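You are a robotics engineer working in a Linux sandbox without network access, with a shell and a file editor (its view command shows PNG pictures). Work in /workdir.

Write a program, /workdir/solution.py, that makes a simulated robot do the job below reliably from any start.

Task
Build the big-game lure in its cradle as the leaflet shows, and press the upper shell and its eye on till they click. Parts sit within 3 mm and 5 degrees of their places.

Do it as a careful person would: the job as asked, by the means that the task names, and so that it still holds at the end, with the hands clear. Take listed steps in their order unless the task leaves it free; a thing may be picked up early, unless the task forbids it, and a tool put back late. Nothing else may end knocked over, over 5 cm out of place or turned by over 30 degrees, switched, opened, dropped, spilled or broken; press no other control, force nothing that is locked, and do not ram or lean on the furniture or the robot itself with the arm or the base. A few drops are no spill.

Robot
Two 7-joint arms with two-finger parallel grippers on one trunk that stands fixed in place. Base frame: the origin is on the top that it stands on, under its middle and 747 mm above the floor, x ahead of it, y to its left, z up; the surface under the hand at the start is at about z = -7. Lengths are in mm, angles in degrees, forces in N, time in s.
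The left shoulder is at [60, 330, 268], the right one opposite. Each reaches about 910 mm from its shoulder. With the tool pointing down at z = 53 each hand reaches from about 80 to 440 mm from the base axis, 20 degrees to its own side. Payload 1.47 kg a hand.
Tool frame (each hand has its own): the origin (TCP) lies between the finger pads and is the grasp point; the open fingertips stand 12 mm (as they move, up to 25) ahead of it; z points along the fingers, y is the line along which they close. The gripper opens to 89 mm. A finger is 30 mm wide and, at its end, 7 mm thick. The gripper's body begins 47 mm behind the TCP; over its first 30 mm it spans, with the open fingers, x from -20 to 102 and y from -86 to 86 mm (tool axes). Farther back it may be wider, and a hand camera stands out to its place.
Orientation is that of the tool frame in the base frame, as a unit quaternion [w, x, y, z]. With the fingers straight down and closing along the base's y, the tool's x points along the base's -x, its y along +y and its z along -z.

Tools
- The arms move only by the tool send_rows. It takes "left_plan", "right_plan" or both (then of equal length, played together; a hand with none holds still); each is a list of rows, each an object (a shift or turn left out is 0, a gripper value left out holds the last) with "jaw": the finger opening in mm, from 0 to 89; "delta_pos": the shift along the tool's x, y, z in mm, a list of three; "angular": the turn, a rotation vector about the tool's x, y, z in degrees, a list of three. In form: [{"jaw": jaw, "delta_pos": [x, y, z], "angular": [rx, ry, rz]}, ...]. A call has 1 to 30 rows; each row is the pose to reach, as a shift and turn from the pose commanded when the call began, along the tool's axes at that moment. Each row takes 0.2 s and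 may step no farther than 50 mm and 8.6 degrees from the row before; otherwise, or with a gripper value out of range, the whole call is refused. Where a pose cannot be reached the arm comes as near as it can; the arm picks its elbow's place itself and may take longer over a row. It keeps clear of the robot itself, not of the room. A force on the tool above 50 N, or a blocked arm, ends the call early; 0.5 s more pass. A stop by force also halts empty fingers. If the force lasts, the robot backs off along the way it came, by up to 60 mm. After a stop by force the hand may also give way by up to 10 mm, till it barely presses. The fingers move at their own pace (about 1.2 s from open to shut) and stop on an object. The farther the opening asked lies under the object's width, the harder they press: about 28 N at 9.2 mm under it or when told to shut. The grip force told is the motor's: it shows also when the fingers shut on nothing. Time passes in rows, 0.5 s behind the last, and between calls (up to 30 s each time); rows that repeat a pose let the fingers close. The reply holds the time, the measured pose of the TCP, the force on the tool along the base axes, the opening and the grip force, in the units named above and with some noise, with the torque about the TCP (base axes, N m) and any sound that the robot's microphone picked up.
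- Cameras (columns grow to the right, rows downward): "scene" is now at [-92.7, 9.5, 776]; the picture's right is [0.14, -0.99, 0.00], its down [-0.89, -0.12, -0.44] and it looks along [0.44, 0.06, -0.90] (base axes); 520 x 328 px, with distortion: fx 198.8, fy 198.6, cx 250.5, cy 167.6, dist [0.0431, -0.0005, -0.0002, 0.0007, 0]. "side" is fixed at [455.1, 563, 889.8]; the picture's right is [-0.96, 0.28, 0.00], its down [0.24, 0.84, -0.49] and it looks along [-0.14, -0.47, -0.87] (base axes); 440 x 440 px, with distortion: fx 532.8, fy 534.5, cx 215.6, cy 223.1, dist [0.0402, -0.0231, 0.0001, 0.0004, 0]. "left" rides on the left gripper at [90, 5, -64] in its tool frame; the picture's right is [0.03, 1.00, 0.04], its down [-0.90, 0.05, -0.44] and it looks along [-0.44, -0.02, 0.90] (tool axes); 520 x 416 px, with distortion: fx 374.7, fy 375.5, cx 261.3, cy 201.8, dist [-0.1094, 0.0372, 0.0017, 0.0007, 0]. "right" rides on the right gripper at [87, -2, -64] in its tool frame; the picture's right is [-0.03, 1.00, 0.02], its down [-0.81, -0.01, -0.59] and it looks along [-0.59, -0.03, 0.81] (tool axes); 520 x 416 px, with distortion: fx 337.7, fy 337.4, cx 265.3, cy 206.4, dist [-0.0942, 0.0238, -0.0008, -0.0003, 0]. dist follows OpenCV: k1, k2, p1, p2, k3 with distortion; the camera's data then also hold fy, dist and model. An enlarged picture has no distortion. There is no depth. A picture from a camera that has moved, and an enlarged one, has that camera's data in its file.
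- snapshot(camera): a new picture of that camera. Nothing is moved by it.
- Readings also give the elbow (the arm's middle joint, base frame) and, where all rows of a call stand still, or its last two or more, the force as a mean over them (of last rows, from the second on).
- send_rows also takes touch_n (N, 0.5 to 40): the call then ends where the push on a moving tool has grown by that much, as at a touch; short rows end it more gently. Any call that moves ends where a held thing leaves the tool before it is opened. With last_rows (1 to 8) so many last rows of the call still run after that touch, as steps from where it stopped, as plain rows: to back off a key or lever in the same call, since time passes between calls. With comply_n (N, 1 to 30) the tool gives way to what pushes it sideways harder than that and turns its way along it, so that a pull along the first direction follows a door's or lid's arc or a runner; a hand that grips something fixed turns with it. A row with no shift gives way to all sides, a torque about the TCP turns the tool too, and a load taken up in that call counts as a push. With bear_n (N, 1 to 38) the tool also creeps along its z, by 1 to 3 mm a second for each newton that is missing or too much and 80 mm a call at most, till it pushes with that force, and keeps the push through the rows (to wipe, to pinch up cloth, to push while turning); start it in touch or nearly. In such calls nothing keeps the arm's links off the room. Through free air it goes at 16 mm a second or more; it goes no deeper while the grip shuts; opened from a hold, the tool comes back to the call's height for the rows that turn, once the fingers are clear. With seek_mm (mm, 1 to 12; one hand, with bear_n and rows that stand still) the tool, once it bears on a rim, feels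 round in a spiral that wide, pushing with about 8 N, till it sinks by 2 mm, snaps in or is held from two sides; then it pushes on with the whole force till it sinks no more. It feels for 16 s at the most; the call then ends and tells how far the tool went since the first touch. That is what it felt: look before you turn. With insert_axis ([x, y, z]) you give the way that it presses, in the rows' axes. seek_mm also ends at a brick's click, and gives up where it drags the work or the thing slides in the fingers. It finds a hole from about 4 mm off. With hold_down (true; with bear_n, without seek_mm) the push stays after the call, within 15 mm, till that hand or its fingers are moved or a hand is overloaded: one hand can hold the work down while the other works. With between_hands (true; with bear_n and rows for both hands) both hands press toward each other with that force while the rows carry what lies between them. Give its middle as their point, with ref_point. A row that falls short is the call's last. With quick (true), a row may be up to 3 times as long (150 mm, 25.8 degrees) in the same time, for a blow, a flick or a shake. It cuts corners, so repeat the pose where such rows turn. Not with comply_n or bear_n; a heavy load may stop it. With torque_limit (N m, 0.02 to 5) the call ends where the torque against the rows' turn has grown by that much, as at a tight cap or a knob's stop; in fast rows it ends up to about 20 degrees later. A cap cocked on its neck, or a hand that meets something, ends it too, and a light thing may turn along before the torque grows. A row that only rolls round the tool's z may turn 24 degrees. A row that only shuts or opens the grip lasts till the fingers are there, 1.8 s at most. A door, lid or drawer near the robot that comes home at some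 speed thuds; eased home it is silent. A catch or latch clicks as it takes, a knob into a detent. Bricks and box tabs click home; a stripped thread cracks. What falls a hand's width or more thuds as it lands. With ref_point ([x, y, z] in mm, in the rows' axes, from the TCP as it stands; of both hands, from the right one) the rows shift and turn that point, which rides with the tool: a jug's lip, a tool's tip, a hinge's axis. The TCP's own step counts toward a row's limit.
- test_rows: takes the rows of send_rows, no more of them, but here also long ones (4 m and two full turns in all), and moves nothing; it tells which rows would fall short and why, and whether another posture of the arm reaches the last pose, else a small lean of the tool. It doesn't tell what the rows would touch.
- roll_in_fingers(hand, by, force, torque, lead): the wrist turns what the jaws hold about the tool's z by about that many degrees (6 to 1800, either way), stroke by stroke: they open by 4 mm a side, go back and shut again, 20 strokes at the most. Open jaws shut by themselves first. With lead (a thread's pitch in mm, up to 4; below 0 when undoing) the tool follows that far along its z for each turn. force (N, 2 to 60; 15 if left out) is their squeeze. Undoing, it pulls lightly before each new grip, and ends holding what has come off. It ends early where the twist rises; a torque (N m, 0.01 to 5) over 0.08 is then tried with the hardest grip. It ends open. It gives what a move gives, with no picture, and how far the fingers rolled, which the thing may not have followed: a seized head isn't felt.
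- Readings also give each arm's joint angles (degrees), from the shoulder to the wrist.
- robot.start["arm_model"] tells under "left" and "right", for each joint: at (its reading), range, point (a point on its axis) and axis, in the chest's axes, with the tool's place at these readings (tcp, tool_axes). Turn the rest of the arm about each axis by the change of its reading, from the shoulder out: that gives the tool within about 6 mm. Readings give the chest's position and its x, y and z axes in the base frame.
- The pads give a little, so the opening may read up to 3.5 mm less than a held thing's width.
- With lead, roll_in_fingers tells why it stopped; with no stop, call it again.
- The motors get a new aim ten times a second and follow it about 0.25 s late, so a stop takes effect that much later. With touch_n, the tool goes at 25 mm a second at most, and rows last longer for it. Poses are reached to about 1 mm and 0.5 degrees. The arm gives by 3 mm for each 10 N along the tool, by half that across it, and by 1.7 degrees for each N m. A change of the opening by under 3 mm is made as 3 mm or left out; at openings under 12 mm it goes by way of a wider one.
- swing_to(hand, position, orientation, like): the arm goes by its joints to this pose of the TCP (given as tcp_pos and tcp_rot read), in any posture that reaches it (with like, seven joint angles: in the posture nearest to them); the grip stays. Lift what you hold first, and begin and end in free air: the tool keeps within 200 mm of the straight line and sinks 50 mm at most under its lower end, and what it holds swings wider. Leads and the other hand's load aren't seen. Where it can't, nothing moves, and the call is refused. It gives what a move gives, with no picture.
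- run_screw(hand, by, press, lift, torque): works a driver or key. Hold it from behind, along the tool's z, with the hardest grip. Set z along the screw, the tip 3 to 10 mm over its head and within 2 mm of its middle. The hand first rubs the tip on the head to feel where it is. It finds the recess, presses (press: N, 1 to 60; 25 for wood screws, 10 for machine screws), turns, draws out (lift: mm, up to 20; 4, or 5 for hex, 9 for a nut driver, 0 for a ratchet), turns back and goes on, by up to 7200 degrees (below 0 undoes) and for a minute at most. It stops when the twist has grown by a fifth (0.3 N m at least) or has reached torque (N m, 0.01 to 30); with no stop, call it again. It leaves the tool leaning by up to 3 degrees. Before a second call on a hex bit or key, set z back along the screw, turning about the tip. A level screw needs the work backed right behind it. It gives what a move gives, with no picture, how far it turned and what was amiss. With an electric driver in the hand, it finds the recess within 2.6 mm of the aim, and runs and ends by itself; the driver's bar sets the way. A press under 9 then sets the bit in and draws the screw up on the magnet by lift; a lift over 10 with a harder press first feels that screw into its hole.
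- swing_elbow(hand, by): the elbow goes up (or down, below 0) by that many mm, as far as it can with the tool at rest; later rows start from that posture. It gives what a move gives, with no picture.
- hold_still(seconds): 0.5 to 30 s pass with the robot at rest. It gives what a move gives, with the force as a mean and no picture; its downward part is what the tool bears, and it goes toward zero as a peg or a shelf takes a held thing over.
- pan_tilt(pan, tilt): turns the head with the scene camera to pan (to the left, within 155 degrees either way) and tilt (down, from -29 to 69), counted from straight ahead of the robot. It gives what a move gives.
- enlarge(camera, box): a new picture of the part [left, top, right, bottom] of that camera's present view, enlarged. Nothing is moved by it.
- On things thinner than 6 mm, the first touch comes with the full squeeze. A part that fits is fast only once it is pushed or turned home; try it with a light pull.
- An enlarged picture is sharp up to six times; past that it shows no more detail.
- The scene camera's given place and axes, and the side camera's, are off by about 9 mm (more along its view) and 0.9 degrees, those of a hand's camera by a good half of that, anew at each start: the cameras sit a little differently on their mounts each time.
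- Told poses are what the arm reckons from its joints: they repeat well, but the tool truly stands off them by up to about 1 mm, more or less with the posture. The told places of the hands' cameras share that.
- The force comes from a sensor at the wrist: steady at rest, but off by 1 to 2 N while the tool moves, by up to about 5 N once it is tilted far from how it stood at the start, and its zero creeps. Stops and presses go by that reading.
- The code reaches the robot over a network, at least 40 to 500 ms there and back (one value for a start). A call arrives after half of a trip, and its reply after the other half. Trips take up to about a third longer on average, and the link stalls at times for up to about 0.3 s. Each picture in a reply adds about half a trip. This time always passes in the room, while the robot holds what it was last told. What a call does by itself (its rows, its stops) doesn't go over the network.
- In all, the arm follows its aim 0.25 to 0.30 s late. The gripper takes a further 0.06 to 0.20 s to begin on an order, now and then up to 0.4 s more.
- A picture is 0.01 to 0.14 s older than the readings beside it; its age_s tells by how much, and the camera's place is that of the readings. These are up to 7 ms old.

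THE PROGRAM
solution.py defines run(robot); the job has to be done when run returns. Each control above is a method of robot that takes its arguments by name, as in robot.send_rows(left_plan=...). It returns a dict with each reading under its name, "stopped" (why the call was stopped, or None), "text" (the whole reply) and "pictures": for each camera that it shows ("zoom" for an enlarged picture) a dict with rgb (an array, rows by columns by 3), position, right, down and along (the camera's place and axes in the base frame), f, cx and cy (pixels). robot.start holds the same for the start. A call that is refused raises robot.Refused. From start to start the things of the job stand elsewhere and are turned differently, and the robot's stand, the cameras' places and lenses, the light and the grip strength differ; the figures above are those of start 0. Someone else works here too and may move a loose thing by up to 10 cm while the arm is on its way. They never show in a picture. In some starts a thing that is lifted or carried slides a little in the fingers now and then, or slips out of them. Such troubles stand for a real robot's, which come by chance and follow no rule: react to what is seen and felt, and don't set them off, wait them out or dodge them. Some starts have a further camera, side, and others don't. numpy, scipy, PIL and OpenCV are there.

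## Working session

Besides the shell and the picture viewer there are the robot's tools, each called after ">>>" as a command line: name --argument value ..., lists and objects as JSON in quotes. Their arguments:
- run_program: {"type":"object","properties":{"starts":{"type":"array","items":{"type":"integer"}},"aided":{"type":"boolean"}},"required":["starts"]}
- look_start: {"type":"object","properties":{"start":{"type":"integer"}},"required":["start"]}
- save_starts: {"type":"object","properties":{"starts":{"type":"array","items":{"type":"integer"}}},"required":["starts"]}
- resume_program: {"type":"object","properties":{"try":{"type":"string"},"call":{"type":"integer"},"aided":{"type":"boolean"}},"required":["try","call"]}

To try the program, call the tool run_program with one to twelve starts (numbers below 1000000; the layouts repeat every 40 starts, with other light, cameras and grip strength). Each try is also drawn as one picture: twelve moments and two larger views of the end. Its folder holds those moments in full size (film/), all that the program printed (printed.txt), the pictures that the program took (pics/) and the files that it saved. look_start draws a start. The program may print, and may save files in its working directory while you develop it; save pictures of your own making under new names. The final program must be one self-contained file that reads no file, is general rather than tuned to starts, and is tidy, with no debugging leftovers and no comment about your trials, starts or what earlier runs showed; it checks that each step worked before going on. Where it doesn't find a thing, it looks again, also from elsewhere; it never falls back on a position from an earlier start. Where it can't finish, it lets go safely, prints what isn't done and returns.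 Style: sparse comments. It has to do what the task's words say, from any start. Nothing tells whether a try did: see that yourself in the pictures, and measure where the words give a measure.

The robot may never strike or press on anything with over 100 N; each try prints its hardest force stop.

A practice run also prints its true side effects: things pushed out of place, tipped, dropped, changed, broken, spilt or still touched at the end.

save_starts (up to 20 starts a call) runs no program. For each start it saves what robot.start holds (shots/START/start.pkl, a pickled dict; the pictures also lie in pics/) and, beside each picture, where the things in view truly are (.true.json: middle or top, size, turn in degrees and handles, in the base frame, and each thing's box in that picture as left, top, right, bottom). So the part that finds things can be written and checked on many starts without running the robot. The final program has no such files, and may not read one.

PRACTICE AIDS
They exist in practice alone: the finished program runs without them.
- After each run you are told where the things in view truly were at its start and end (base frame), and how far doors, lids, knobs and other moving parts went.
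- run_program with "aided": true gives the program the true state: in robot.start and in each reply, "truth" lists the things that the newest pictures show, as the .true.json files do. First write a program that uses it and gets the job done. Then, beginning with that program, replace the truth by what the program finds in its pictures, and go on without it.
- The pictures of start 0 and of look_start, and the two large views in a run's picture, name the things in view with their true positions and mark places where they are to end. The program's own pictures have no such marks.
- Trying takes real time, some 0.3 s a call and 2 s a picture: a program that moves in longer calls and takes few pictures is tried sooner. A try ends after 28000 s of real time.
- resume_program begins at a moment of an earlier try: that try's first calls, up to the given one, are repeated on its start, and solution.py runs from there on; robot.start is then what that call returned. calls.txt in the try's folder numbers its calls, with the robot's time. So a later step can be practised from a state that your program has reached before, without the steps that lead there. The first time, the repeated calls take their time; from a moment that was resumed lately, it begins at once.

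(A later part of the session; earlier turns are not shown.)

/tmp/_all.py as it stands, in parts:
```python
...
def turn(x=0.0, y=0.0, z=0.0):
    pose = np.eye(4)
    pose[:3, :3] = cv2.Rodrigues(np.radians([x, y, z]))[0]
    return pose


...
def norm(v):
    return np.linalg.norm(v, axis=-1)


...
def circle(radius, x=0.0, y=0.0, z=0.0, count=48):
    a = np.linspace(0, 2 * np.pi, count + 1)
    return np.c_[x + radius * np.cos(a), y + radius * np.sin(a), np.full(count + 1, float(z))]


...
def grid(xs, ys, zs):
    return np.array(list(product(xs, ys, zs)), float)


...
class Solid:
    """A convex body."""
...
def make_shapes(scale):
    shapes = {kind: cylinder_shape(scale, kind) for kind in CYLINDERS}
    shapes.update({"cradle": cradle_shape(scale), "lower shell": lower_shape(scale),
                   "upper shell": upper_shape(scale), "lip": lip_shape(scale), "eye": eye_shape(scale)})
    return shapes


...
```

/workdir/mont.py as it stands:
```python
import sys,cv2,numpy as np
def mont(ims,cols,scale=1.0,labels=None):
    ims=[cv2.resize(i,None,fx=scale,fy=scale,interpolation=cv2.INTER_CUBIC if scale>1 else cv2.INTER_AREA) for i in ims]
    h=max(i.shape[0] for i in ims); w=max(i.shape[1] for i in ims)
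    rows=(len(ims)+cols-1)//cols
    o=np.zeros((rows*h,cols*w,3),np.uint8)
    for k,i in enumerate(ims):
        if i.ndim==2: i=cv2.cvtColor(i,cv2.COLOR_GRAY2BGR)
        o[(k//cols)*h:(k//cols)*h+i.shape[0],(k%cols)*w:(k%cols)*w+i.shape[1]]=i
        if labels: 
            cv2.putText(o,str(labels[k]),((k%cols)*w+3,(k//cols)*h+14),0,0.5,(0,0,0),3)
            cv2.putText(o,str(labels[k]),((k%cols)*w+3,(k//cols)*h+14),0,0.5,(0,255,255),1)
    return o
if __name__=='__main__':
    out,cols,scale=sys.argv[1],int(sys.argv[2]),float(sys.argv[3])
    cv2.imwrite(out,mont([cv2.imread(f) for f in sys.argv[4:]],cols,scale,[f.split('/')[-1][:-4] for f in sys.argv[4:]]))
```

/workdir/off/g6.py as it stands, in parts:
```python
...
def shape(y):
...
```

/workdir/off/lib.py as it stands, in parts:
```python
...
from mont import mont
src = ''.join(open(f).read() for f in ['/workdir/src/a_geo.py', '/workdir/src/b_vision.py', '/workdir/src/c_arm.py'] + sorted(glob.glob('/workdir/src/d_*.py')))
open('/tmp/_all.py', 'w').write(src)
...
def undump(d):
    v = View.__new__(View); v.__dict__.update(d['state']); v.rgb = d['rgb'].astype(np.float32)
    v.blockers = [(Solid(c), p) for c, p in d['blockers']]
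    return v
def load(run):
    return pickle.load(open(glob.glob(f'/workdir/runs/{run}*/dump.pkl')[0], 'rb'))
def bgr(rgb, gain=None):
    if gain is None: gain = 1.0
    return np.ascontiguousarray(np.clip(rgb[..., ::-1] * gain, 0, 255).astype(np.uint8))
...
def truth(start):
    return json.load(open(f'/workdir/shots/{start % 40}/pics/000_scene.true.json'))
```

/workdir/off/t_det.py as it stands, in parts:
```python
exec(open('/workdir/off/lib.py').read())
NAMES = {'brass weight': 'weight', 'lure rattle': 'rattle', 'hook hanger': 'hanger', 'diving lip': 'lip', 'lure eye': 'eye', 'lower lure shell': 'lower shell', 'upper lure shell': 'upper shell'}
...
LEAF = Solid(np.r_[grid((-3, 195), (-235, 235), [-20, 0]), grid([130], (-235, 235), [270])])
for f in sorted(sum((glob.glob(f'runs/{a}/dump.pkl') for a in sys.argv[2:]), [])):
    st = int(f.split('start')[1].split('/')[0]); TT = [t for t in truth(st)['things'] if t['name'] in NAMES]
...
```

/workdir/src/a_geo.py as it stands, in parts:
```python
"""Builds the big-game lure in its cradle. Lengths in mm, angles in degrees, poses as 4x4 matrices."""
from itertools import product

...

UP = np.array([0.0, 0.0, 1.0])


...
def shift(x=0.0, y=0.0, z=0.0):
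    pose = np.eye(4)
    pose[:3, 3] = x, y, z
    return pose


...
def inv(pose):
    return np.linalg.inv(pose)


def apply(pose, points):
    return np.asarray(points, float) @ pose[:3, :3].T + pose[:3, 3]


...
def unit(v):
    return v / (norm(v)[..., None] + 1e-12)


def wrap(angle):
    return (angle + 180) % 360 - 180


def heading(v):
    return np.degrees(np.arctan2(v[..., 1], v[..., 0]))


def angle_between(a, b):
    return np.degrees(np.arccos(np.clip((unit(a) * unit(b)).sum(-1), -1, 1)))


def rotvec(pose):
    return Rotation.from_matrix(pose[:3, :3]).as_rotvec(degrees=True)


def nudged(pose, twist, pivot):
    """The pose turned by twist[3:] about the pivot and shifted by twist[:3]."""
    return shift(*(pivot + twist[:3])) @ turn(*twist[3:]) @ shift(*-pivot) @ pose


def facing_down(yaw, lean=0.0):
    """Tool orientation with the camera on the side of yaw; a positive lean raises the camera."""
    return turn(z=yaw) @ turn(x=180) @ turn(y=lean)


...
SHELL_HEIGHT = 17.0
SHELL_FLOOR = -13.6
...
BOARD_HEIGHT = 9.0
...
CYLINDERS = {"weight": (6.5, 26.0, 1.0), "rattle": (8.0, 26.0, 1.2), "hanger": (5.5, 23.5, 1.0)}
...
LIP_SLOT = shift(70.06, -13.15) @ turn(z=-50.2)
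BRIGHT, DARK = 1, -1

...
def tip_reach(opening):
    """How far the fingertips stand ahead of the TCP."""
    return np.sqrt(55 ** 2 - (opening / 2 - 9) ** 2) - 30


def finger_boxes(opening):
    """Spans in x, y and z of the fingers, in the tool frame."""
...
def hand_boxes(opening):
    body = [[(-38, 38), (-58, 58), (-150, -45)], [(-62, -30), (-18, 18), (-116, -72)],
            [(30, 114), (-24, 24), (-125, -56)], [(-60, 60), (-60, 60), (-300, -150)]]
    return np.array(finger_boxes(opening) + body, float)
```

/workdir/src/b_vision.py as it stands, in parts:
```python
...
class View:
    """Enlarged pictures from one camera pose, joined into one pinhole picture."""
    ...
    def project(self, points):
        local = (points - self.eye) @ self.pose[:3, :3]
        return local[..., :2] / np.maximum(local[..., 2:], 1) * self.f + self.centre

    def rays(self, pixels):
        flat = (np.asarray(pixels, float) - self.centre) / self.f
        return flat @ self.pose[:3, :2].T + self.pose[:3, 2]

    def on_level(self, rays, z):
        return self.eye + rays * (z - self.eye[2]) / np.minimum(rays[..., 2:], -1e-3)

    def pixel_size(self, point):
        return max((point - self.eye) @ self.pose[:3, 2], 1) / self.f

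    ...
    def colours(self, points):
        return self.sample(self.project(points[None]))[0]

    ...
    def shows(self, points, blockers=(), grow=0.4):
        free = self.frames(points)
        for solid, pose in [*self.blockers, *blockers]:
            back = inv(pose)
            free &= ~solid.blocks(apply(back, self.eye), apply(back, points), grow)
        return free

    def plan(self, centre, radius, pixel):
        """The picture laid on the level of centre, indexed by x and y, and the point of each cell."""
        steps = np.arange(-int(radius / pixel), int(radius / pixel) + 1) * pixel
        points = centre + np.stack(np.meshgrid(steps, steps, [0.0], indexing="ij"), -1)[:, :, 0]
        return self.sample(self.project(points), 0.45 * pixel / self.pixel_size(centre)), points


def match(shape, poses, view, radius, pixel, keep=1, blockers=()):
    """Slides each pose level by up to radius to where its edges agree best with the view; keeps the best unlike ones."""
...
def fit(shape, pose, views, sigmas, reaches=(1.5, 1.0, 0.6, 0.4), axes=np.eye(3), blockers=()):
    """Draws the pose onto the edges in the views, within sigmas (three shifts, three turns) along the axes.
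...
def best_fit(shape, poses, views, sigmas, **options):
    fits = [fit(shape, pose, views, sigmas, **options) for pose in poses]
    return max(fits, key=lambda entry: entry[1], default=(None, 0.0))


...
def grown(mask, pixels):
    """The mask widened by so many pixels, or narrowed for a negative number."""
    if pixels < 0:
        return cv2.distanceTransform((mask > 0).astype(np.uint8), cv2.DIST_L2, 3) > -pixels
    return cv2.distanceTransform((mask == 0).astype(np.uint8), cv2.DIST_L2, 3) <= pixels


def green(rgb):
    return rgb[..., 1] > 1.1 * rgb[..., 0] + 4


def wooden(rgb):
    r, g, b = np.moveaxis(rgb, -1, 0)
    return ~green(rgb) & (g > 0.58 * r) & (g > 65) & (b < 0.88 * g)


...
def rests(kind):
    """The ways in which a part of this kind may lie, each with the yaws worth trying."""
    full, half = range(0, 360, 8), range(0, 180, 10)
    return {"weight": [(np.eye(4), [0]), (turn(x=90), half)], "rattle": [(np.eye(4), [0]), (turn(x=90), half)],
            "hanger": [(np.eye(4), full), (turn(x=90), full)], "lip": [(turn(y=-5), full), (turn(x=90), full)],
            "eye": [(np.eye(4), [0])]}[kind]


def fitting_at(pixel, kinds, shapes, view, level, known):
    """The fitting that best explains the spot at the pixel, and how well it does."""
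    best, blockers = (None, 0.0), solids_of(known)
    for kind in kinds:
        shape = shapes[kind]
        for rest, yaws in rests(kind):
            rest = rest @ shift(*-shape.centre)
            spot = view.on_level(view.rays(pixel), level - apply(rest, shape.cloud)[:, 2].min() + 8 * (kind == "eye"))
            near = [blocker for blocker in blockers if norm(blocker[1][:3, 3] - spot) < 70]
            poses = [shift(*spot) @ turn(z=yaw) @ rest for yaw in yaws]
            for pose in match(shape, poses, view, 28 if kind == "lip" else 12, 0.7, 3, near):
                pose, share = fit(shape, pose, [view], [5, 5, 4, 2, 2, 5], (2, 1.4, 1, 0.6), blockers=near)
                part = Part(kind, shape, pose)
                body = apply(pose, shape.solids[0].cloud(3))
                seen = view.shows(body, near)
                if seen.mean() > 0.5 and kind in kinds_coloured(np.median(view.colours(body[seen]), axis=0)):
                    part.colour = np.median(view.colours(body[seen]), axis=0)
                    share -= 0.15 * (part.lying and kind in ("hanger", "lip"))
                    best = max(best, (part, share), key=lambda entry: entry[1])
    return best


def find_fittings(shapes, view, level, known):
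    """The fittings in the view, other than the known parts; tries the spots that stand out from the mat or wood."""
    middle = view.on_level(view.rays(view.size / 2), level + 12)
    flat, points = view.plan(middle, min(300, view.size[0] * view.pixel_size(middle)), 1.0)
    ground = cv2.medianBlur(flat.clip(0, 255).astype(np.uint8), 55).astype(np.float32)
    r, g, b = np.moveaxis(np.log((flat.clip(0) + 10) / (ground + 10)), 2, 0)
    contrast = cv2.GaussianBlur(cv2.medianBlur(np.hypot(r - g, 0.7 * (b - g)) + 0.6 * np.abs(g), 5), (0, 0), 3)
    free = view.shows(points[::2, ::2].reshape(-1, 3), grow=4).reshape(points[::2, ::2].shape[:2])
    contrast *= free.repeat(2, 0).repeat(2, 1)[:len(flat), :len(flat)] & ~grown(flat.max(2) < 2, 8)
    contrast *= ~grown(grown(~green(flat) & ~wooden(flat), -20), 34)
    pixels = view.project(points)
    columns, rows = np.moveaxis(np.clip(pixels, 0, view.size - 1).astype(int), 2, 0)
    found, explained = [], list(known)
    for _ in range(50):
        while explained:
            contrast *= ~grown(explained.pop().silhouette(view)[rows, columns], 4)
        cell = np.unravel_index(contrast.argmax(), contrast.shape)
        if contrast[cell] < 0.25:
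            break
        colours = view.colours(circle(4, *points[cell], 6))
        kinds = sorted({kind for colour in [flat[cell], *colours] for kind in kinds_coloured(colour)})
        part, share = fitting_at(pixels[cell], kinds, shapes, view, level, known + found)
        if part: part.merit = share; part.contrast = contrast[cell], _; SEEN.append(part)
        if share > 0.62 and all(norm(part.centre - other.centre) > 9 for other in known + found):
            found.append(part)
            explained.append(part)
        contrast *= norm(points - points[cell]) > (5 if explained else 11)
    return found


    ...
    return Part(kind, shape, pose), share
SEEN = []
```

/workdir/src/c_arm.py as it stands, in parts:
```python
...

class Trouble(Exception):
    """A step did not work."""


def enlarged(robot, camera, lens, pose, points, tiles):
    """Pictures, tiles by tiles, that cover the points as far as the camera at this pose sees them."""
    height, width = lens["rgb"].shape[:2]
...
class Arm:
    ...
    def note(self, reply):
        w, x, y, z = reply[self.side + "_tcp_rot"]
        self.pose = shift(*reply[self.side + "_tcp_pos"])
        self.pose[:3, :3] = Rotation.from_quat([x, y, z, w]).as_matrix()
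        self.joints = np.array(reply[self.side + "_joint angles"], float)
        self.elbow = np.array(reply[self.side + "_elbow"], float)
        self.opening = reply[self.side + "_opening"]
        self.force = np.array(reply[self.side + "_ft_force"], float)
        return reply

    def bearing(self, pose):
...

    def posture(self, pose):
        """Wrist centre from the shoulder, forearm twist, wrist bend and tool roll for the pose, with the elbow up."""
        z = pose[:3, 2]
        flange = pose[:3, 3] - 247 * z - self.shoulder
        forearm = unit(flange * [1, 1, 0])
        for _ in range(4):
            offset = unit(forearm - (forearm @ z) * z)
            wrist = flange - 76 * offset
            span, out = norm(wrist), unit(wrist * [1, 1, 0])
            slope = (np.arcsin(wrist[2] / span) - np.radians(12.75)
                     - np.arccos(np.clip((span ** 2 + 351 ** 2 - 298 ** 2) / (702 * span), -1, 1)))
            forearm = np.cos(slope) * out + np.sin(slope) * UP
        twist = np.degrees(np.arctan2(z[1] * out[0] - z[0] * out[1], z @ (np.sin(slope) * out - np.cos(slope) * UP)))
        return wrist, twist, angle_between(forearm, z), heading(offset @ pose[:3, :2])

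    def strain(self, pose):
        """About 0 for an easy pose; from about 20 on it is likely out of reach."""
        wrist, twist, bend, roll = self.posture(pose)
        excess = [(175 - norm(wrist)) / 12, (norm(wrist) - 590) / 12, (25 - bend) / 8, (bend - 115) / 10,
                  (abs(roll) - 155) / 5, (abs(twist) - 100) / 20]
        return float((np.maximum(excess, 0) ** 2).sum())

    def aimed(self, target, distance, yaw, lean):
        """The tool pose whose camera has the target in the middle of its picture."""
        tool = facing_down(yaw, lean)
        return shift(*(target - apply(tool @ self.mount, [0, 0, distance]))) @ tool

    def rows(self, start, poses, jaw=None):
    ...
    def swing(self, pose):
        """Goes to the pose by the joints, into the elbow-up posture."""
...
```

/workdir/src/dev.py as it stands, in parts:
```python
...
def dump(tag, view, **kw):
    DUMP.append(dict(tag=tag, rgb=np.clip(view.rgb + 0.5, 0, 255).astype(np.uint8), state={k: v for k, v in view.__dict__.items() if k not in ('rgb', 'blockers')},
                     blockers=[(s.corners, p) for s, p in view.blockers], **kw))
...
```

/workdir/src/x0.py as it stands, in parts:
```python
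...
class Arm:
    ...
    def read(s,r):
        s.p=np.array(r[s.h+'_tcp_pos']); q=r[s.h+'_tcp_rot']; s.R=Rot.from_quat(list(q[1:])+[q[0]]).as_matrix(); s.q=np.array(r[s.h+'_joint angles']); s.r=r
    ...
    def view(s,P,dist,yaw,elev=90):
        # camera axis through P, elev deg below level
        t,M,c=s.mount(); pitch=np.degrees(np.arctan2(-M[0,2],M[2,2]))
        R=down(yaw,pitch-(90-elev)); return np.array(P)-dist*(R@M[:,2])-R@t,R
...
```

```bash
cd /workdir && python3 - <<'E'
s=open('src/b_vision.py').read()
s=s.replace('"lip": [(turn(y=-5), full), (turn(x=90), full)],\n            "eye"','"eye": [(np.eye(4), [0])],\n            "lip": [(np.eye(4), full), (turn(y=-7), full), (turn(x=90), full)]}[kind]\n#"eye"')
s=s.replace('\n#"eye": [(np.eye(4), [0])]}[kind]','')
s=s.replace("""share -= 0.15 * (part.lying and kind in ("hanger", "lip"))""","share -= 0.1 * part.lying")
open('src/b_vision.py','w').write(s)
E
cat > off/v_mask.py <<'E'
exec(open('/workdir/off/lib.py').read())
LEAF = Solid(np.r_[grid((-3, 195), (-235, 235), [-20, 0]), grid([130], (-235, 235), [270])])
ims=[]
def fitting_at(pixel, kinds, *a):
    global n; n+=1
    cv2.putText(im, str(n), tuple(int(x) for x in pixel), 0, 1.0, (255,0,255) if kinds else (255,255,0), 2); cv2.circle(im, tuple(int(x) for x in pixel), 4, (255,255,255), -1)
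    return None, 0
for a in sys.argv[1:]:
    d=[d for d in pickle.load(open(f'runs/{a}/dump.pkl','rb')) if d['tag']=='survey'][0]
    v=undump(d); im=bgr(v.rgb); n=0; v.blockers.append((LEAF, d['leaflet']))
    find_fittings(make_shapes(d['scale']), v, d['table'] + 6, [])
    ims.append(im)
cv2.imwrite('v/a.png', mont(ims,3,0.43,sys.argv[1:]))
E
python3 off/v_mask.py 009_start9 008_start22 009_start0
```

```text
(no output)
```

View /workdir/v/a.png

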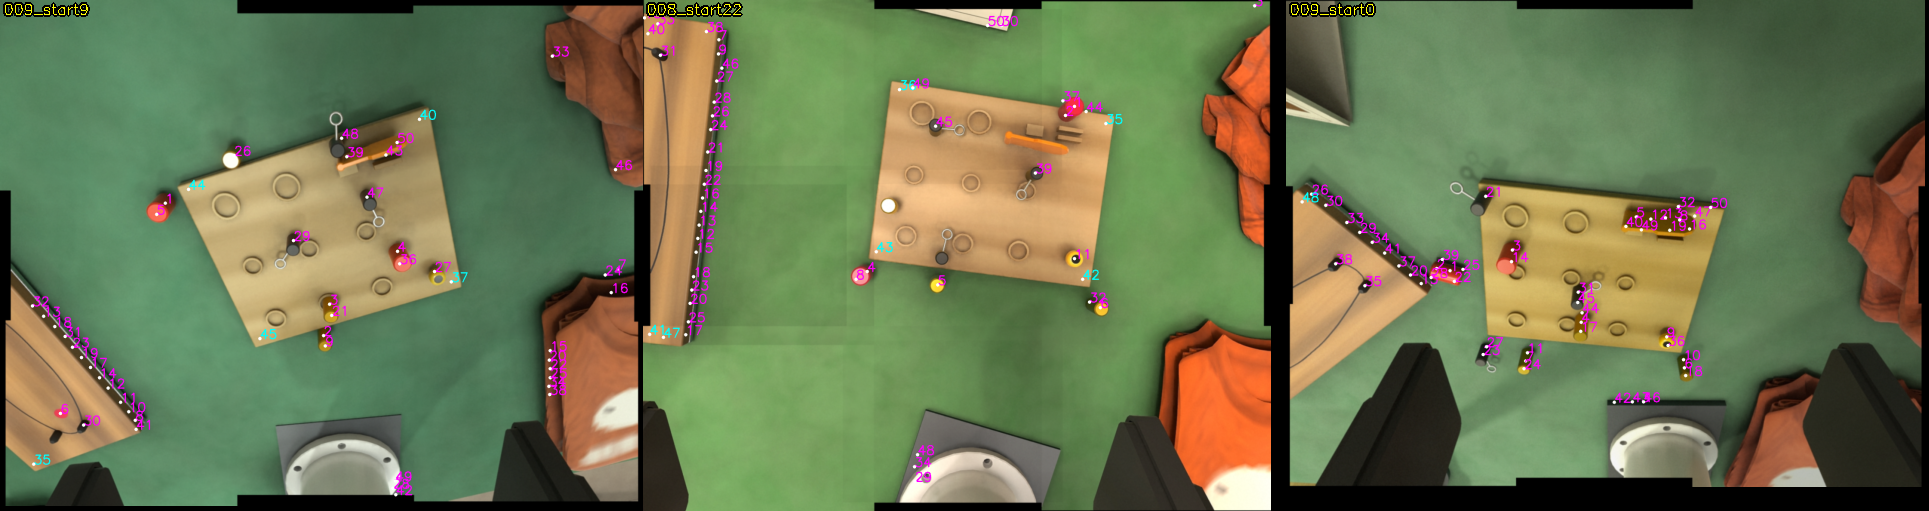

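```bash
cd /workdir && python3 - <<'E'
s=open('src/b_vision.py').read()
a=s.index("def find_fittings"); b=s.index("    pixels = view.project(points)\n    columns")
s=s[:a]+'''def standing_out(flat):
    """How much each cell of a plan in mm differs from the mat or wood around it; long or large things don't count."""
    ground = cv2.medianBlur(flat.clip(0, 255).astype(np.uint8), 55).astype(np.float32)
    r, g, b = np.moveaxis(np.log((flat.clip(0) + 10) / (ground + 10)), 2, 0)
    contrast = cv2.GaussianBlur(cv2.medianBlur(np.hypot(r - g, 0.7 * (b - g)) + 0.6 * np.abs(g), 5), (0, 0), 3)
    ends = circle(40, 40, 40)[:24, :2].round().astype(int).tolist()
    lines = [cv2.line(np.zeros((81, 81), np.uint8), (x, y), (80 - x, 80 - y), 1) for x, y in ends]
    contrast -= np.max([cv2.morphologyEx(contrast, cv2.MORPH_OPEN, line) for line in lines], axis=0)
    return contrast * ~grown(flat.max(2) < 2, 8) * ~grown(grown(~green(flat) & ~wooden(flat), -20), 34)


def find_fittings(shapes, view, level, known):
    """The fittings in the view, other than the known parts; the surest come first."""
    middle = view.on_level(view.rays(view.size / 2), level + 12)
    flat, points = view.plan(middle, min(300, view.size[0] * view.pixel_size(middle)), 1.0)
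    free = view.shows(points[::2, ::2].reshape(-1, 3), grow=4).reshape(points[::2, ::2].shape[:2])
    contrast = standing_out(flat) * free.repeat(2, 0).repeat(2, 1)[:len(flat), :len(flat)]
'''+s[b:]
s=s.replace("""        if part: part.merit = share; part.contrast = contrast[cell], _; SEEN.append(part)
        if share > 0.62 and all(norm(part.centre - other.centre) > 9 for other in known + found):
            found.append(part)
            explained.append(part)
        contrast *= norm(points - points[cell]) > (5 if explained else 11)
    return found
""","""        if part: part.merit = share; part.contrast = contrast[cell], _; SEEN.append(part)
        if share > 0.62 and all(norm(part.centre - other.centre) > 9 for other in [*known, *found]):
            found[part] = share
            explained.append(part)
        contrast *= norm(points - points[cell]) > (5 if explained else 11)
    return sorted(found, key=found.get, reverse=True)
""").replace("found, explained = [], list(known)","found, explained = {}, list(known)").replace("view, level, known + found)","view, level, [*known, *found])").replace("for _ in range(50)","for _ in range(40)").replace("contrast[cell] < 0.25","contrast[cell] < 0.2")
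open('src/b_vision.py','w').write(s)
E
python3 off/t_det.py right '009_start[0-2]*' > /tmp/l.txt & python3 off/t_det.py right '009_start[3-9]*' '008*'; wait; cat /tmp/l.txt
```

```text
22 10 rat:0.83/1 rat:0.95/1 wei:0.70/1 wei:0.72/1 eye:0.96/2 han:0.89/2/2 han:0.91/0/-1 wei:0.68/1 han:0.92/2/1 lip:0.87/1/-0   14s 26
22 6 rat:0.88/1 wei:0.75/1 han:0.90/1/1 eye:0.91/1 han:0.89/2/-1 lip:0.86/2/-0 MISS ['weight', 'weight', 'rattle', 'hanger'] 14s 24
35 10 ratL:0.73/1 ratL:0.81/1 wei:0.74/2 wei:0.71/0 weiL:0.77/1 han:0.91/1/0 eye:0.95/2 han:0.97/1/0 han:0.93/1/-1 lip:0.82/1/0 wei!FALSE:0.56/27   18s 28
35 7 ratL:0.78/1 ratL:0.82/2 han:0.87/2/0 eye:0.95/3 lip:0.88/3/-0 weiL:0.80/2 han:0.86/0/0 MISS ['weight', 'weight', 'hanger'] 11s 22
31 10 rat:0.85/1 rat:0.82/2 wei:0.81/1 han:0.84/3/-0 lip:0.74/3/1 han:0.85/5/1 han:0.89/5/2 wei:0.80/1 eye:0.84/7 wei:0.83/3 han!FALSE:0.59/61/159 lip:0.47/4/169   17s 23
9 9 rat:0.89/1 wei:0.81/1 wei:0.79/2 rat:0.89/1 han:0.85/1/-1 eye:0.96/2 han:0.91/1/-0 han:0.87/0/0 lip:0.70/1/-1 wei!FALSE:0.62/91 lip:0.49/0/177 MISS ['weight'] 16s 24
rattle g/r [0.22 0.31 0.62] b/g [0.45 0.56 1.26] g [ 39.45  51.05 154.89] (g-b)/r 0.21 contrast 0.94 3.0
weight g/r [0.63 0.81 0.99] b/g [0.2  0.38 0.93] g [ 79.16 101.97 250.14] (g-b)/r 0.63 contrast 0.29 19.0
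eye g/r [0.67 0.78 0.89] b/g [0.32 0.39 0.45] g [117.89 153.28 220.42] (g-b)/r 0.58 contrast 0.44 13.0
hanger g/r [0.81 0.86 1.01] b/g [0.67 0.8  0.95] g [33.77 64.69 85.64] (g-b)/r 0.3 contrast 0.26 24.0
lip g/r [0.53 0.58 0.65] b/g [0.31 0.41 0.62] g [ 75.47  95.2  125.87] (g-b)/r 0.45 contrast 0.25 31.0
0 10 ratL:0.74/4 rat:0.86/0 wei:0.86/1 wei:0.87/1 wei:0.87/1 lip:0.81/2/-1 eye:0.87/5 han:0.86/2/-1 han:0.81/4/1 han:0.83/1/1   13s 25
12 10 rat:0.79/2 rat:0.90/1 wei:0.81/2 wei:0.86/1 wei:0.82/1 eye:0.93/4 lip:0.84/2/0 han:0.85/1/-1 han:0.85/1/-2 han:0.82/0/-1 lip:0.46/0/2 lip:0.45/1/175   14s 19
2 9 rat:0.85/1 rat:0.91/1 wei:0.85/4 lip:0.74/4/1 han:0.82/1/-0 wei:0.88/1 eye:0.91/4 wei:0.86/3 han:0.85/3/0 lip:0.44/1/2 MISS ['hanger'] 19s 27
25 10 rat:0.86/2 rat:0.92/3 han:0.90/5/2 wei:0.92/4 weiL:0.74/2 wei:0.85/2 eye:0.91/5 han:0.86/2/-0 han:0.90/4/1 lip:0.81/2/-0 han:0.45/4/21   20s 27
28 10 rat:0.83/2 rat:0.86/1 wei:0.83/2 wei:0.91/2 wei:0.81/1 eye:0.96/3 lip:0.76/1/1 han:0.83/2/-0 han:0.77/2/-0 han:0.87/1/-0 lip:0.67/0/1 lip:0.41/1/3 wei:0.32/5   20s 30
rattle g/r [0.3  0.34 0.4 ] b/g [0.31 0.54 1.1 ] g [26.86 43.45 60.42] (g-b)/r 0.24 contrast 1.29 1.0
weight g/r [0.55 0.67 1.  ] b/g [0.05 0.19 0.37] g [59.31 82.88 99.17] (g-b)/r 0.8 contrast 0.22 37.0
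lip g/r [0.55 0.65 0.71] b/g [0.09 0.2  0.34] g [61.01 69.33 83.  ] (g-b)/r 0.65 contrast 0.23 23.0
eye g/r [0.72 0.81 0.86] b/g [0.22 0.25 0.32] g [121.03 134.14 149.56] (g-b)/r 0.67 contrast 0.72 8.0
hanger g/r [0.76 0.9  1.31] b/g [0.53 0.65 0.85] g [29.3  37.45 67.18] (g-b)/r 0.41 contrast 0.23 38.0
```

```bash
cd /workdir
wc -l src/*.py; sed -n '/^class Arm/,$p' src/c_arm.py | sed -n '38,125p'
```

```text
  285 src/a_geo.py
  353 src/b_vision.py
  144 src/c_arm.py
  102 src/d_job.py
   13 src/dev.py
   26 src/e1.py
   57 src/e2.py
   26 src/e3.py
   64 src/x0.py
 1070 total
        return wrist, twist, angle_between(forearm, z), heading(offset @ pose[:3, :2])

    def strain(self, pose):
        """About 0 for an easy pose; from about 20 on it is likely out of reach."""
        wrist, twist, bend, roll = self.posture(pose)
        excess = [(175 - norm(wrist)) / 12, (norm(wrist) - 590) / 12, (25 - bend) / 8, (bend - 115) / 10,
                  (abs(roll) - 155) / 5, (abs(twist) - 100) / 20]
        return float((np.maximum(excess, 0) ** 2).sum())

    def aimed(self, target, distance, yaw, lean):
        """The tool pose whose camera has the target in the middle of its picture."""
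        tool = facing_down(yaw, lean)
        return shift(*(target - apply(tool @ self.mount, [0, 0, distance]))) @ tool

    def rows(self, start, poses, jaw=None):
        rows, spin = [], np.zeros(3)
        for pose in poses:
            step = inv(start) @ pose
            short = rotvec(step)
            spin = min(short, short - 360 * unit(short), key=lambda way: norm(way - spin))
            rows.append({"delta_pos": step[:3, 3].tolist(), "angular": spin.tolist()})
            if jaw is not None:
                rows[-1]["jaw"] = float(np.clip(jaw, 0, 89))
        return {self.side + "_plan": rows}

    def can_follow(self, poses):
        try:
            text = self.robot.test_rows(**self.rows(self.pose, poses))["text"]
            if "fall short" in text: print('TEST', len(poses), text[:260])
            return "fall short" not in text
        except self.robot.Refused as e:
            print('REFUSED', e)
            return False

    def follow(self, poses, step=40.0, jaw=None, **options):
        """Moves straight from pose to pose, by at most step a row. Only a touch that was asked for may stop it."""
        start, dense = self.pose, []
        for a, b in zip([start] + poses, poses):
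            travel, spin = b[:3, 3] - a[:3, 3], rotvec(inv(a) @ b)
            count = int(max(norm(travel) / step, norm(spin) / 8.3)) + 1
            dense += [shift(*(travel * k / count)) @ a @ turn(*(spin * k / count)) for k in range(1, count + 1)]
        dense.append(dense[-1])
        for first in range(0, len(dense), 21):
            part = dense[first:first + 21]
            reply = self.note(self.robot.send_rows(**self.rows(start, part, jaw), **options))
            start = part[-1]
            if reply["stopped"]:
                break
        if not options and (reply["stopped"] or norm((self.pose - poses[-1])[:3, 3]) > 12):
            raise Trouble(f"the {self.side} arm did not arrive ({reply['stopped'] or 'out of reach'})")
        return reply

    def rise(self, by, step=25.0, **options):
        return self.follow([shift(z=by) @ self.pose], step, **options)

    def set_jaw(self, opening):
        return self.note(self.robot.send_rows(**self.rows(np.eye(4), [np.eye(4)], opening)))

    def swing(self, pose):
        """Goes to the pose by the joints, into the elbow-up posture."""
        x, y, z, w = Rotation.from_matrix(pose[:3, :3]).as_quat().tolist()
        wrist, twist, bend, roll = self.posture(pose)
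        like = np.array([heading(wrist), -25, 0, 140, twist, bend, -roll])
        like[::2] *= self.sense
        r = self.note(self.robot.swing_to(hand=self.side, position=pose[:3, 3].tolist(), orientation=[w, x, y, z],
                                      like=like.tolist()))
        print('swung', like.round(), self.joints.round(), r['t'])

    def raise_elbow(self):
        across = unit(np.cross(UP, self.posture(self.pose)[0]))
        if abs((self.elbow - self.shoulder) @ across) > 50:
            print('elbow', self.joints.round(), self.robot.hold_still(seconds=0.5)['t'])
            self.swing(self.pose)

    def look(self, points, tiles=1):
        camera = self.pose @ self.mount @ self.mount_error
        view = View(enlarged(self.robot, self.side, self.lens, camera, points, tiles), self.mount_error)
        self.pose = view.tool = view.told @ inv(self.mount)
        view.blockers = [(Solid(grid(*box)), view.tool) for box in finger_boxes(self.opening)]
        return view
```

```bash
cd /workdir && python3 - <<'E'
s=open('src/c_arm.py').read()
a=s.index("    def posture"); b=s.index("    def aimed")
s=s[:a]+'''    def posture(self, pose):
        """Elbow and wrist from the shoulder, forearm twist, wrist bend and tool roll, with the elbow up."""
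        z = pose[:3, 2]
        flange = pose[:3, 3] - 247 * z - self.shoulder
        forearm = unit(flange * [1, 1, 0])
        for _ in range(4):
            offset = unit(forearm - (forearm @ z) * z)
            wrist = flange - 76 * offset
            span, out = norm(wrist), unit(wrist * [1, 1, 0])
            slope = (np.arcsin(wrist[2] / span) - np.radians(12.75)
                     - np.arccos(np.clip((span ** 2 + 351 ** 2 - 298 ** 2) / (702 * span), -1, 1)))
            forearm = np.cos(slope) * out + np.sin(slope) * UP
        under = np.sin(slope) * out - np.cos(slope) * UP
        twist = np.degrees(np.arctan2(z[1] * out[0] - z[0] * out[1], z @ under))
        return Posture(wrist - 342.5 * forearm - 77.5 * under, wrist, twist, angle_between(forearm, z),
                       heading(offset @ pose[:3, :2]))

    def strain(self, pose, walls):
        """About 0 for an easy pose; from about 20 on it is likely out of reach or too near a wall."""
        elbow, wrist, twist, bend, roll = self.posture(pose)
        links = np.array([self.shoulder + elbow, self.shoulder + wrist, apply(pose, [0, 0, -247])])
        excess = [(175 - norm(wrist)) / 12, (norm(wrist) - 590) / 12, (25 - bend) / 8, (bend - 115) / 10,
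                  (abs(roll) - 150) / 6, (abs(twist) - 100) / 20, (100 + (links @ walls[:, :3].T + walls[:, 3]).max()) / 8]
        return float((np.maximum(excess, 0) ** 2).sum() + (roll / 250) ** 2)

'''+s[b:]
s=s.replace('''class Trouble(Exception):
    """A step did not work."""
''','''class Trouble(Exception):
    """A step did not work."""


Posture = namedtuple("Posture", "elbow wrist twist bend roll")
''')
s=s.replace("""            text = self.robot.test_rows(**self.rows(self.pose, poses))["text"]
            if "fall short" in text: print('TEST', len(poses), text[:260])
            return "fall short" not in text
        except self.robot.Refused as e:
            print('REFUSED', e)
""","""            text = self.robot.test_rows(**self.rows(self.pose, poses))["text"]
            log('TEST', len(poses), text[:200], when="fall short" in text)
            return "fall short" not in text
        except self.robot.Refused:
            log('REFUSED test')
""")
a=s.index("    def swing"); b=s.index("    def look")
s=s[:a]+'''    def swing(self, pose):
        """Goes to the pose by the joints, into the elbow-up posture; tells whether it could."""
        x, y, z, w = Rotation.from_matrix(pose[:3, :3]).as_quat().tolist()
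        _, wrist, twist, bend, roll = self.posture(pose)
        like = np.array([heading(wrist), -25, 0, 140, twist, bend, -roll])
        like[::2] *= self.sense
        try:
            self.note(self.robot.swing_to(hand=self.side, position=pose[:3, 3].tolist(), orientation=[w, x, y, z],
                                          like=like.tolist()))
        except self.robot.Refused:
            log('swing refused')
            return False
        log('swung', like.round(), self.joints.round(), when=np.abs(like - self.joints)[::2].max() > 25)
        return norm((self.pose - pose)[:3, 3]) < 12

    def elbow_drift(self):
        return abs((self.elbow - self.shoulder) @ unit(np.cross(UP, self.posture(self.pose).wrist)))

'''+s[b:]
s=s.replace("""        self.force = np.array(reply[self.side + "_ft_force"], float)
""","""        self.force = np.array(reply[self.side + "_ft_force"], float)
        log(reply=reply)
""")
open('src/c_arm.py','w').write(s)
s=open('src/a_geo.py').read()
s=s.replace("from itertools import product","from collections import namedtuple\nfrom itertools import product")
s=s.replace("UP = np.array([0.0, 0.0, 1.0])","UP = np.array([0.0, 0.0, 1.0])\nNOTHING = np.zeros((0, 3))")
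s+='''

HAND_CORNERS = np.concatenate([grid(*box) for box in [*hand_boxes(89), *finger_boxes(18)]])
'''
open('src/a_geo.py','w').write(s)
s=open('src/b_vision.py').read()
s=s.replace("SEEN = []\n","").replace("        if part: part.merit = share; part.contrast = contrast[cell], _; SEEN.append(part)\n","        log(seen=(part, share, contrast[cell], _))\n")
s=s.replace("                    part.colour = np.median(view.colours(body[seen]), axis=0)\n","")
s+='''

def relocate(part, views, blockers):
    """The pose of a part that lies about where it was thought to, and how well it fits the views."""
    shape = part.shape
    yaws = np.arange(-2, 3) * (1 if shape.radius > 60 else 4)
    turned = [nudged(part.pose, np.r_[0, 0, 0, 0, 0, yaw], part.centre) for yaw in yaws]
    weight, pull = 0.01 * np.eye(3), 0.01 * part.centre
    for view in views:
        pose, _ = best_fit(shape, match(shape, turned, view, 12, 0.7, 1, blockers), [view], [3, 3, 3, 2, 2, 3],
                           reaches=(2.5, 2, 1.4, 1, 0.6), blockers=blockers)
        if pose is None:
            return part.pose, 0.0
        sight = unit(apply(pose, shape.centre) - view.eye)
        across = np.eye(3) - np.outer(sight, sight)
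        weight, pull = weight + across, pull + across @ view.eye
    pose = shift(*(np.linalg.solve(weight, pull) - apply(pose, shape.centre))) @ pose
    return fit(shape, pose, views, [3, 3, 3, 2, 2, 3], blockers=blockers)


def raised_ground(view, table, parts):
    """Points on the boards and cloths that the view shows."""
    flat, points = view.plan(view.on_level(view.rays(view.size / 2), table + BOARD_HEIGHT), 300, 3.0)
    blockers = [(solid, part.pose) for part in parts for solid in part.shape.solids]
    free = view.shows(points.reshape(-1, 3), blockers, 1.0).reshape(flat.shape[:2])
    boards = grown(grown(wooden(flat) & free, -2.5), 2.1)
    cloths = grown(grown((flat[..., 1] < 0.53 * flat[..., 0]) & free, -8), 5)
    cloths[::2] = cloths[:, ::2] = False
    return np.concatenate([points[boards]] + [points[cloths] + z * UP for z in (20, 40, 60)])
'''
open('src/b_vision.py','w').write(s)
E
git init -q . 2>/dev/null; rm src/d_job.py
cat > src/d_1room.py <<'E'


# ---------------------------------------------------------------- the room

class Room:
    """The leaflet and the walls, and ways for the hands that keep off them."""
    FRONT = np.array([-0.89, 0, 0.45])
    STAND = Solid(np.r_[grid((-3, 195), (-230, 230), [0]), grid([132], (-230, 230), [270])])

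    def __init__(self, near_view, wide_view, table):
        self.leaflet = self.find_leaflet(near_view, table)
        self.walls = self.find_walls(wide_view, table)

    @staticmethod
    def find_leaflet(view, table):
        """Pose of the middle of the leaflet's lower edge, with x pointing behind it."""
        edges = []
        xs, ys = np.arange(-130, 130, 4.0), np.arange(-560, 480, 10.0)
        for yaw in range(-34, 35, 2):
            frame = shift(500, 0, table) @ turn(z=yaw)
            paper = view.colours(apply(frame, grid(xs, ys, [0])))[:, [0, 2]].min(1).reshape(len(xs), len(ys)).clip(0)
            rise = np.clip(np.log((paper[2:] + 10) / (paper[:-2] + 10)), 0, 0.6)
            score = cv2.blur(rise, (45, 1), borderType=cv2.BORDER_CONSTANT)
            i, j = np.unravel_index(cv2.blur(score, (5, 1)).argmax(), score.shape)
            edges.append((score[i, j], frame @ shift(xs[i + 1], ys[j])))
        return max(edges, key=lambda entry: entry[0])[1]

    @staticmethod
    def find_walls(view, table):
        """Planes along the far and the left edge of the mat, facing out."""
        flat, points = view.plan(np.array([300, 0, table]), 1000, 6.0)
        mat = grown(grown(flat[..., 1] > 1.25 * flat[..., 0] + 4, -4), 4)
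        corners = cv2.boxPoints(cv2.minAreaRect(points[mat][:, :2].astype(np.float32)))
        normals = unit(corners - np.roll(corners, 1, axis=0))
        normals = normals[normals.argmax(0)]
        return np.c_[normals, np.zeros(2), -(corners @ normals.T).max(0)]

    def leaflet_gap(self, pose, load=NOTHING):
        points = apply(inv(self.leaflet) @ pose, np.r_[HAND_CORNERS, load])
        return np.max([points @ self.FRONT, points[:, 2] - 265, np.abs(points[:, 1]) - 225], axis=0).min()

    def cost(self, arm, pose, load=NOTHING):
        return arm.strain(pose, self.walls) + max(0, (22 - self.leaflet_gap(pose, load)) / 4) ** 2

    def route(self, arm, start, goal, load=NOTHING):
        """Poses from start to goal that keep the wrist in its range and clear of the arm's column and the leaflet."""
        yaws = [tool_yaw(pose) for pose in (start, goal)]
        tilts = [rotvec(inv(facing_down(yaw)) @ pose) for yaw, pose in zip(yaws, (start, goal))]
        first, last = arm.posture(start), arm.posture(goal)
        spin = last.roll - first.roll + heading(last.wrist) - heading(first.wrist)
        if start is arm.pose:
            spin += 360 * round((first.roll + arm.sense * arm.joints[6]) / 360)
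        spin += wrap(yaws[1] - yaws[0] - spin)
        floor = min(lowest(start, load), lowest(goal, load))
        radius = min(max(norm((pose[:3, 3] - arm.shoulder)[:2]) for pose in (start, goal)) + abs(spin), 250)
        count = int(np.clip(max(norm((goal - start)[:3, 3]) / 60, abs(spin) / 30), 1, 9))
        poses = []
        for share in np.arange(1, count) / count:
            spot = start[:3, 3] + share * (goal - start)[:3, 3]
            out = (spot - arm.shoulder) * [1, 1, 0]
            pose = shift(*(spot + unit(out) * max(0, radius - norm(out))))
            pose = pose @ facing_down(yaws[0] + share * spin) @ turn(*(tilts[0] + share * (tilts[1] - tilts[0])))
            pose = shift(z=max(0, floor - lowest(pose, load))) @ pose
            poses.append(shift(*(self.leaflet[:3, :3] @ self.FRONT * max(0, 30 - self.leaflet_gap(pose, load)))) @ pose)
        return poses + [goal]
E
cat >> src/a_geo.py <<'E'


def tool_yaw(pose):
    return heading(pose[:3, 1]) + 90


def lowest(pose, load=NOTHING):
    return apply(pose, np.r_[HAND_CORNERS, load])[:, 2].min()


def hand_gap(pose, opening, points):
    """How far the hand at this pose stays from the points."""
    local = apply(inv(pose), points)
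    local = local[(np.abs(local - [26, 0, -132]) < [98, max(70, opening / 2 + 52), 168]).all(1), None]
    boxes = hand_boxes(opening)
    return np.maximum(boxes[..., 0] - local, local - boxes[..., 1]).max(2).min(initial=10.0)
E
cat > src/d_2grips.py <<'E'


# ---------------------------------------------------------------- grips

Grip = namedtuple("Grip", "cost tool")
Plan = namedtuple("Plan", "cost arm part grip goal opening")


def grip_width(kind, scale):
    widths = {"lower shell": 55.5, "upper shell": 55.5, "lip": 2.76, "eye": 14.4}
    return scale * (widths.get(kind) or 2 * CYLINDERS[kind][0])


def pinch(x, z, yaw, lean, offset, width):
    """Tool pose in a part's frame, with the fingers' lowest corner at height z and their tips offset from x."""
    corner = 15.5 * abs(np.sin(np.radians(lean)))
    return shift(x, 0, z + corner) @ turn(z=yaw) @ shift(offset) @ facing_down(0, lean) @ shift(z=-tip_reach(width))


def upright_grips(kind, scale):
    """Ways to hold a part so that it can be set down or into its place."""
    leans, offsets = (0, -10, 10, -20, 20, -30, 30, 45), [0]
    if "shell" in kind:
        heights = (-11, -8, -5.5) if kind == "lower shell" else (1.5, 3.5, 5.5)
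        spots = [(abs(x - 15) / 12 + k, x * scale, z, yaw)
                 for x in (15, 0, 30, -15, -30) for k, z in enumerate(heights) for yaw in (0, 180)]
        leans = (0, -10, 10, -20, 20, 30, 42)
    elif kind == "lip":
        spots = [(abs(x - 28) / 8, x * scale, 2.5, yaw) for x in (22, 28, 36, 44) for yaw in (0, 180)]
    else:
        yaws = range(-180, 180, 15) if kind == "hanger" else [0]
        spots = [(abs(yaw) / 180 + (abs(yaw) > 95), 0, 0.5 if kind == "eye" else 2 - SHELL_FLOOR * scale, yaw) for yaw in yaws]
        offsets = (0, -6, 6, -11, 11)
    grips = []
    for (cost, x, z, yaw), lean, offset in product(spots, leans, offsets):
        short = max(0, 15.5 * abs(np.sin(np.radians(lean))) - offset * np.tan(np.radians(lean)))
        if kind == "lower shell":
            z = max(z - short, 1.5 - SHELL_HEIGHT * scale)
        if len(offsets) == 1 or short < 3 and abs(offset) < 14 * np.cos(np.radians(lean)):
            grips.append(Grip(cost + abs(lean) / 10 + abs(offset) / 8, pinch(x, z, yaw, lean, offset, grip_width(kind, scale))))
    return grips


def righting_grips(kind, scale):
    """Ways to hold a cylinder that lies with its x axis down so that a quarter turn stands it up."""
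    radius = CYLINDERS[kind][0] * scale
    grips = []
    for slant, yaw in ((30, 180), (35, 180), (40, 180), (45, 180), (55, 0), (60, 0)):
        tips = radius - 1 - 15.5 * np.cos(np.radians(slant))
        grips.append(Grip(abs(slant - 37) / 8, pinch(tips, 1.5, yaw, -slant if yaw else slant, 0, 2 * radius)))
    return grips


def likenesses(part):
    """Poses of the part that are as good as its own."""
    if part.kind in CYLINDERS and part.lying:
        poses = []
        for axis in (part.pose[:3, 2], -part.pose[:3, 2]):
            pose, across = shift(*part.centre), unit(np.cross(UP, axis))
            pose[:3, :3] = np.c_[np.cross(across, axis), across, axis]
            poses.append(pose @ shift(*-part.shape.centre))
        return poses
    return round_about(part.pose) if part.kind in ROUND else [part.pose]


def round_about(pose, step=10):
    return [pose @ turn(z=yaw) for yaw in range(0, 360, step)]
E
python3 - <<'E'
s=open('/workdir/src/a_geo.py').read()
s=s.replace("BRIGHT, DARK = 1, -1",'ROUND = ("weight", "rattle", "eye")\nBRIGHT, DARK = 1, -1')
open('/workdir/src/a_geo.py','w').write(s)
E
cat > src/dev.py <<'E'

import pickle as _pk, time as _time, builtins as _b, os as _os, zlib as _z
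np.set_printoptions(suppress=True, precision=2, linewidth=200)
DUMP, SEEN, _T = [], [], [0.0]
OFFLINE = 'OFFLINE' in globals()
_LOG = None if OFFLINE else open('log.txt', 'w')
def P(pose): return '[%.2f %.2f %.2f|%.1f %.1f %.1f]' % (*pose[:3, 3], *Rotation.from_matrix(pose[:3, :3]).as_euler('xyz', degrees=True))
def log(*a, when=True, reply=None, seen=None, view=None, **kw):
    if reply is not None:
        _T[0] = reply['t']
        extra = {k: v for k, v in reply.items() if v is not None and not k.startswith(('left_', 'right_', 'chest', 'head')) and k not in ('t', 'text', 'pictures', 'truth', 'arm_model')}
        if not extra: return
        a = ('REPLY', extra)
    if seen is not None:
        if seen[0]: seen[0].merit, seen[0].contrast, seen[0].colour = seen[1], seen[2:], np.ones(3); SEEN.append(seen[0])
        return
    if view is not None:
        if OFFLINE: return
        DUMP.append(dict(tag=a[0], t=_T[0], jpg=cv2.imencode('.jpg', np.clip(view.rgb[..., ::-1] + 0.5, 0, 255).astype(np.uint8), [1, 97, cv2.IMWRITE_JPEG_SAMPLING_FACTOR, cv2.IMWRITE_JPEG_SAMPLING_FACTOR_444])[1],
                     state={k: v for k, v in view.__dict__.items() if k not in ('rgb', 'blockers')}, blockers=[(s.corners, p) for s, p in view.blockers],
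                     **{k: [(p.kind, p.pose) for p in v] if k == 'parts' else v for k, v in kw.items()}))
        a = ('  view', len(DUMP) - 1) + a
    if when:
        _b.print('%.0f' % _T[0], *[P(x) if getattr(x, 'shape', 0) == (4, 4) else '%.2f' % x if isinstance(x, (float, np.floating)) else x for x in a], file=_LOG, flush=True)
def T(robot, name): return [t for t in robot.start['truth'] if name in t['name']]
if not OFFLINE:
    _run = run
    def print(*a): _b.print(*a); log('PRINT', *a)
    def run(robot):
        try: _run(robot)
        finally: _pk.dump(DUMP, open('dump.pkl', 'wb'))
E
python3 - <<'E'
s=open('/workdir/off/lib.py').read()
s=s.replace("d_*.py')))","d_*.py')) + ['/workdir/src/dev.py'])\nOFFLINE = True")
s=s.replace("v.rgb = d['rgb'].astype(np.float32)","v.rgb = np.ascontiguousarray((d['rgb'] if 'rgb' in d else cv2.imdecode(d['jpg'], 1)[..., ::-1]).astype(np.float32))")
open('/workdir/off/lib.py','w').write(s)
E
cat > /tmp/a.py <<'E'
exec(open('/workdir/off/lib.py').read())
for s in range(40):
    st = pickle.load(open(f'shots/{s}/start.pkl', 'rb')); v = View([st['pictures']['scene']])
    c=[t for t in truth(s)['things'] if 'cradle' in t['name']][0]['centre']
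    w = Room.find_walls(v, -5)
    print(s, int(heading(w[0])), (-(w[:, :3] @ c + w[:, 3])).round(), int(-(w[1, :3] @ [60, 330, 0] + w[1, 3])), end=' | ')
print(apply(facing_down(0, 30), [[15.5, 0, 0], [0, 0, 10]]))
E
python3 /tmp/a.py
```

```text
0 -4 [460. 696.] 417 | 1 40 [151. 736.] 395 | 2 -5 [427. 694.] 389 | 3 -7 [442. 725.] 341 | 4 9 [471. 698.] 146 | 5 -10 [443. 733.] 419 | 6 2 [465. 754.] 341 | 7 10 [498. 690.] 171 | 8 4 [440. 743.] 438 | 9 10 [462. 721.] 313 | 10 -5 [383. 674.] 422 | 11 5 [267. 530.] 184 | 12 -45 [466.  78.] -46 | 13 7 [479. 721.] 365 | 14 14 [457. 760.] 294 | 15 -1 [483. 712.] 402 | 16 4 [417. 637.] 318 | 17 0 [-0. -0.] 0 | 18 22 [383. 525.] 196 | 19 0 [-0. -0.] 0 | 20 -45 [-422.   30.] 8 | 21 7 [497. 706.] 401 | 22 -38 [802. 578.] 469 | 23 0 [-0. -0.] 0 | 24 5 [433. 768.] 392 | 25 -6 [438. 732.] 183 | 26 0 [434. 702.] 390 | 27 0 [-0. -0.] 0 | 28 7 [ 435. 1062.] 692 | 29 5 [417. 691.] 366 | 30 -1 [441. 720.] 397 | 31 -11 [465. 755.] 371 | 32 -6 [433. 721.] 301 | 33 -6 [448. 705.] 371 | 34 6 [454. 721.] 467 | 35 -5 [508. 991.] 680 | 36 0 [-0. -0.] 0 | 37 0 [-0. -0.] 0 | 38 1 [402. 657.] 362 | 39 -5 [441. 631.] 376 | [[13.42  0.    7.75]
 [ 5.   -0.   -8.66]]
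```

```bash
cd /workdir && cat > /tmp/a.py <<'E'
exec(open('/workdir/off/lib.py').read())
F=[];M=[];SM=[]
for s in range(40):
    st = pickle.load(open(f'shots/{s}/start.pkl', 'rb'))
    for side in ('left','right'):
        v = View([st['pictures'][side]]); w,x,y,z = st[side+'_tcp_rot']; T_=shift(*st[side+'_tcp_pos']); T_[:3,:3]=Rotation.from_quat([x,y,z,w]).as_matrix()
        c = np.median(v.colours(apply(T_, grid((-8,0,8),(-45,45),(-10,-5,0,5)))),0); F.append((c[1]/c[0], c[2]/c[1], c[1]))
        u=(v.rgb[...,1]+5)/(v.rgb[...,0]+5); M.append((np.percentile(u,90), np.percentile(u,90)/F[-1][0]))
    v = View([st['pictures']['scene']]); f,_=v.plan(np.array([300,0,-5.]),300,6); SM.append(np.percentile((f[...,1]+5)/(f[...,0]+5),85))
pc=[0,5,25,50,75,95,100]
print(np.percentile(F,pc,axis=0).T); print(np.percentile(M,pc,axis=0).T); print(np.percentile(SM,pc))
E
python3 /tmp/a.py
```

```text
[[ 0.83  0.85  0.91  0.95  0.99  1.04  1.07]
 [ 0.69  0.77  0.81  0.84  0.88  0.92  1.  ]
 [26.57 29.81 35.38 38.19 40.83 44.4  45.18]]
[[0.9  1.2  1.28 1.36 1.43 1.56 1.64]
 [1.04 1.31 1.39 1.43 1.5  1.59 1.61]]
[1.18 1.24 1.29 1.38 1.45 1.56 1.7 ]
```

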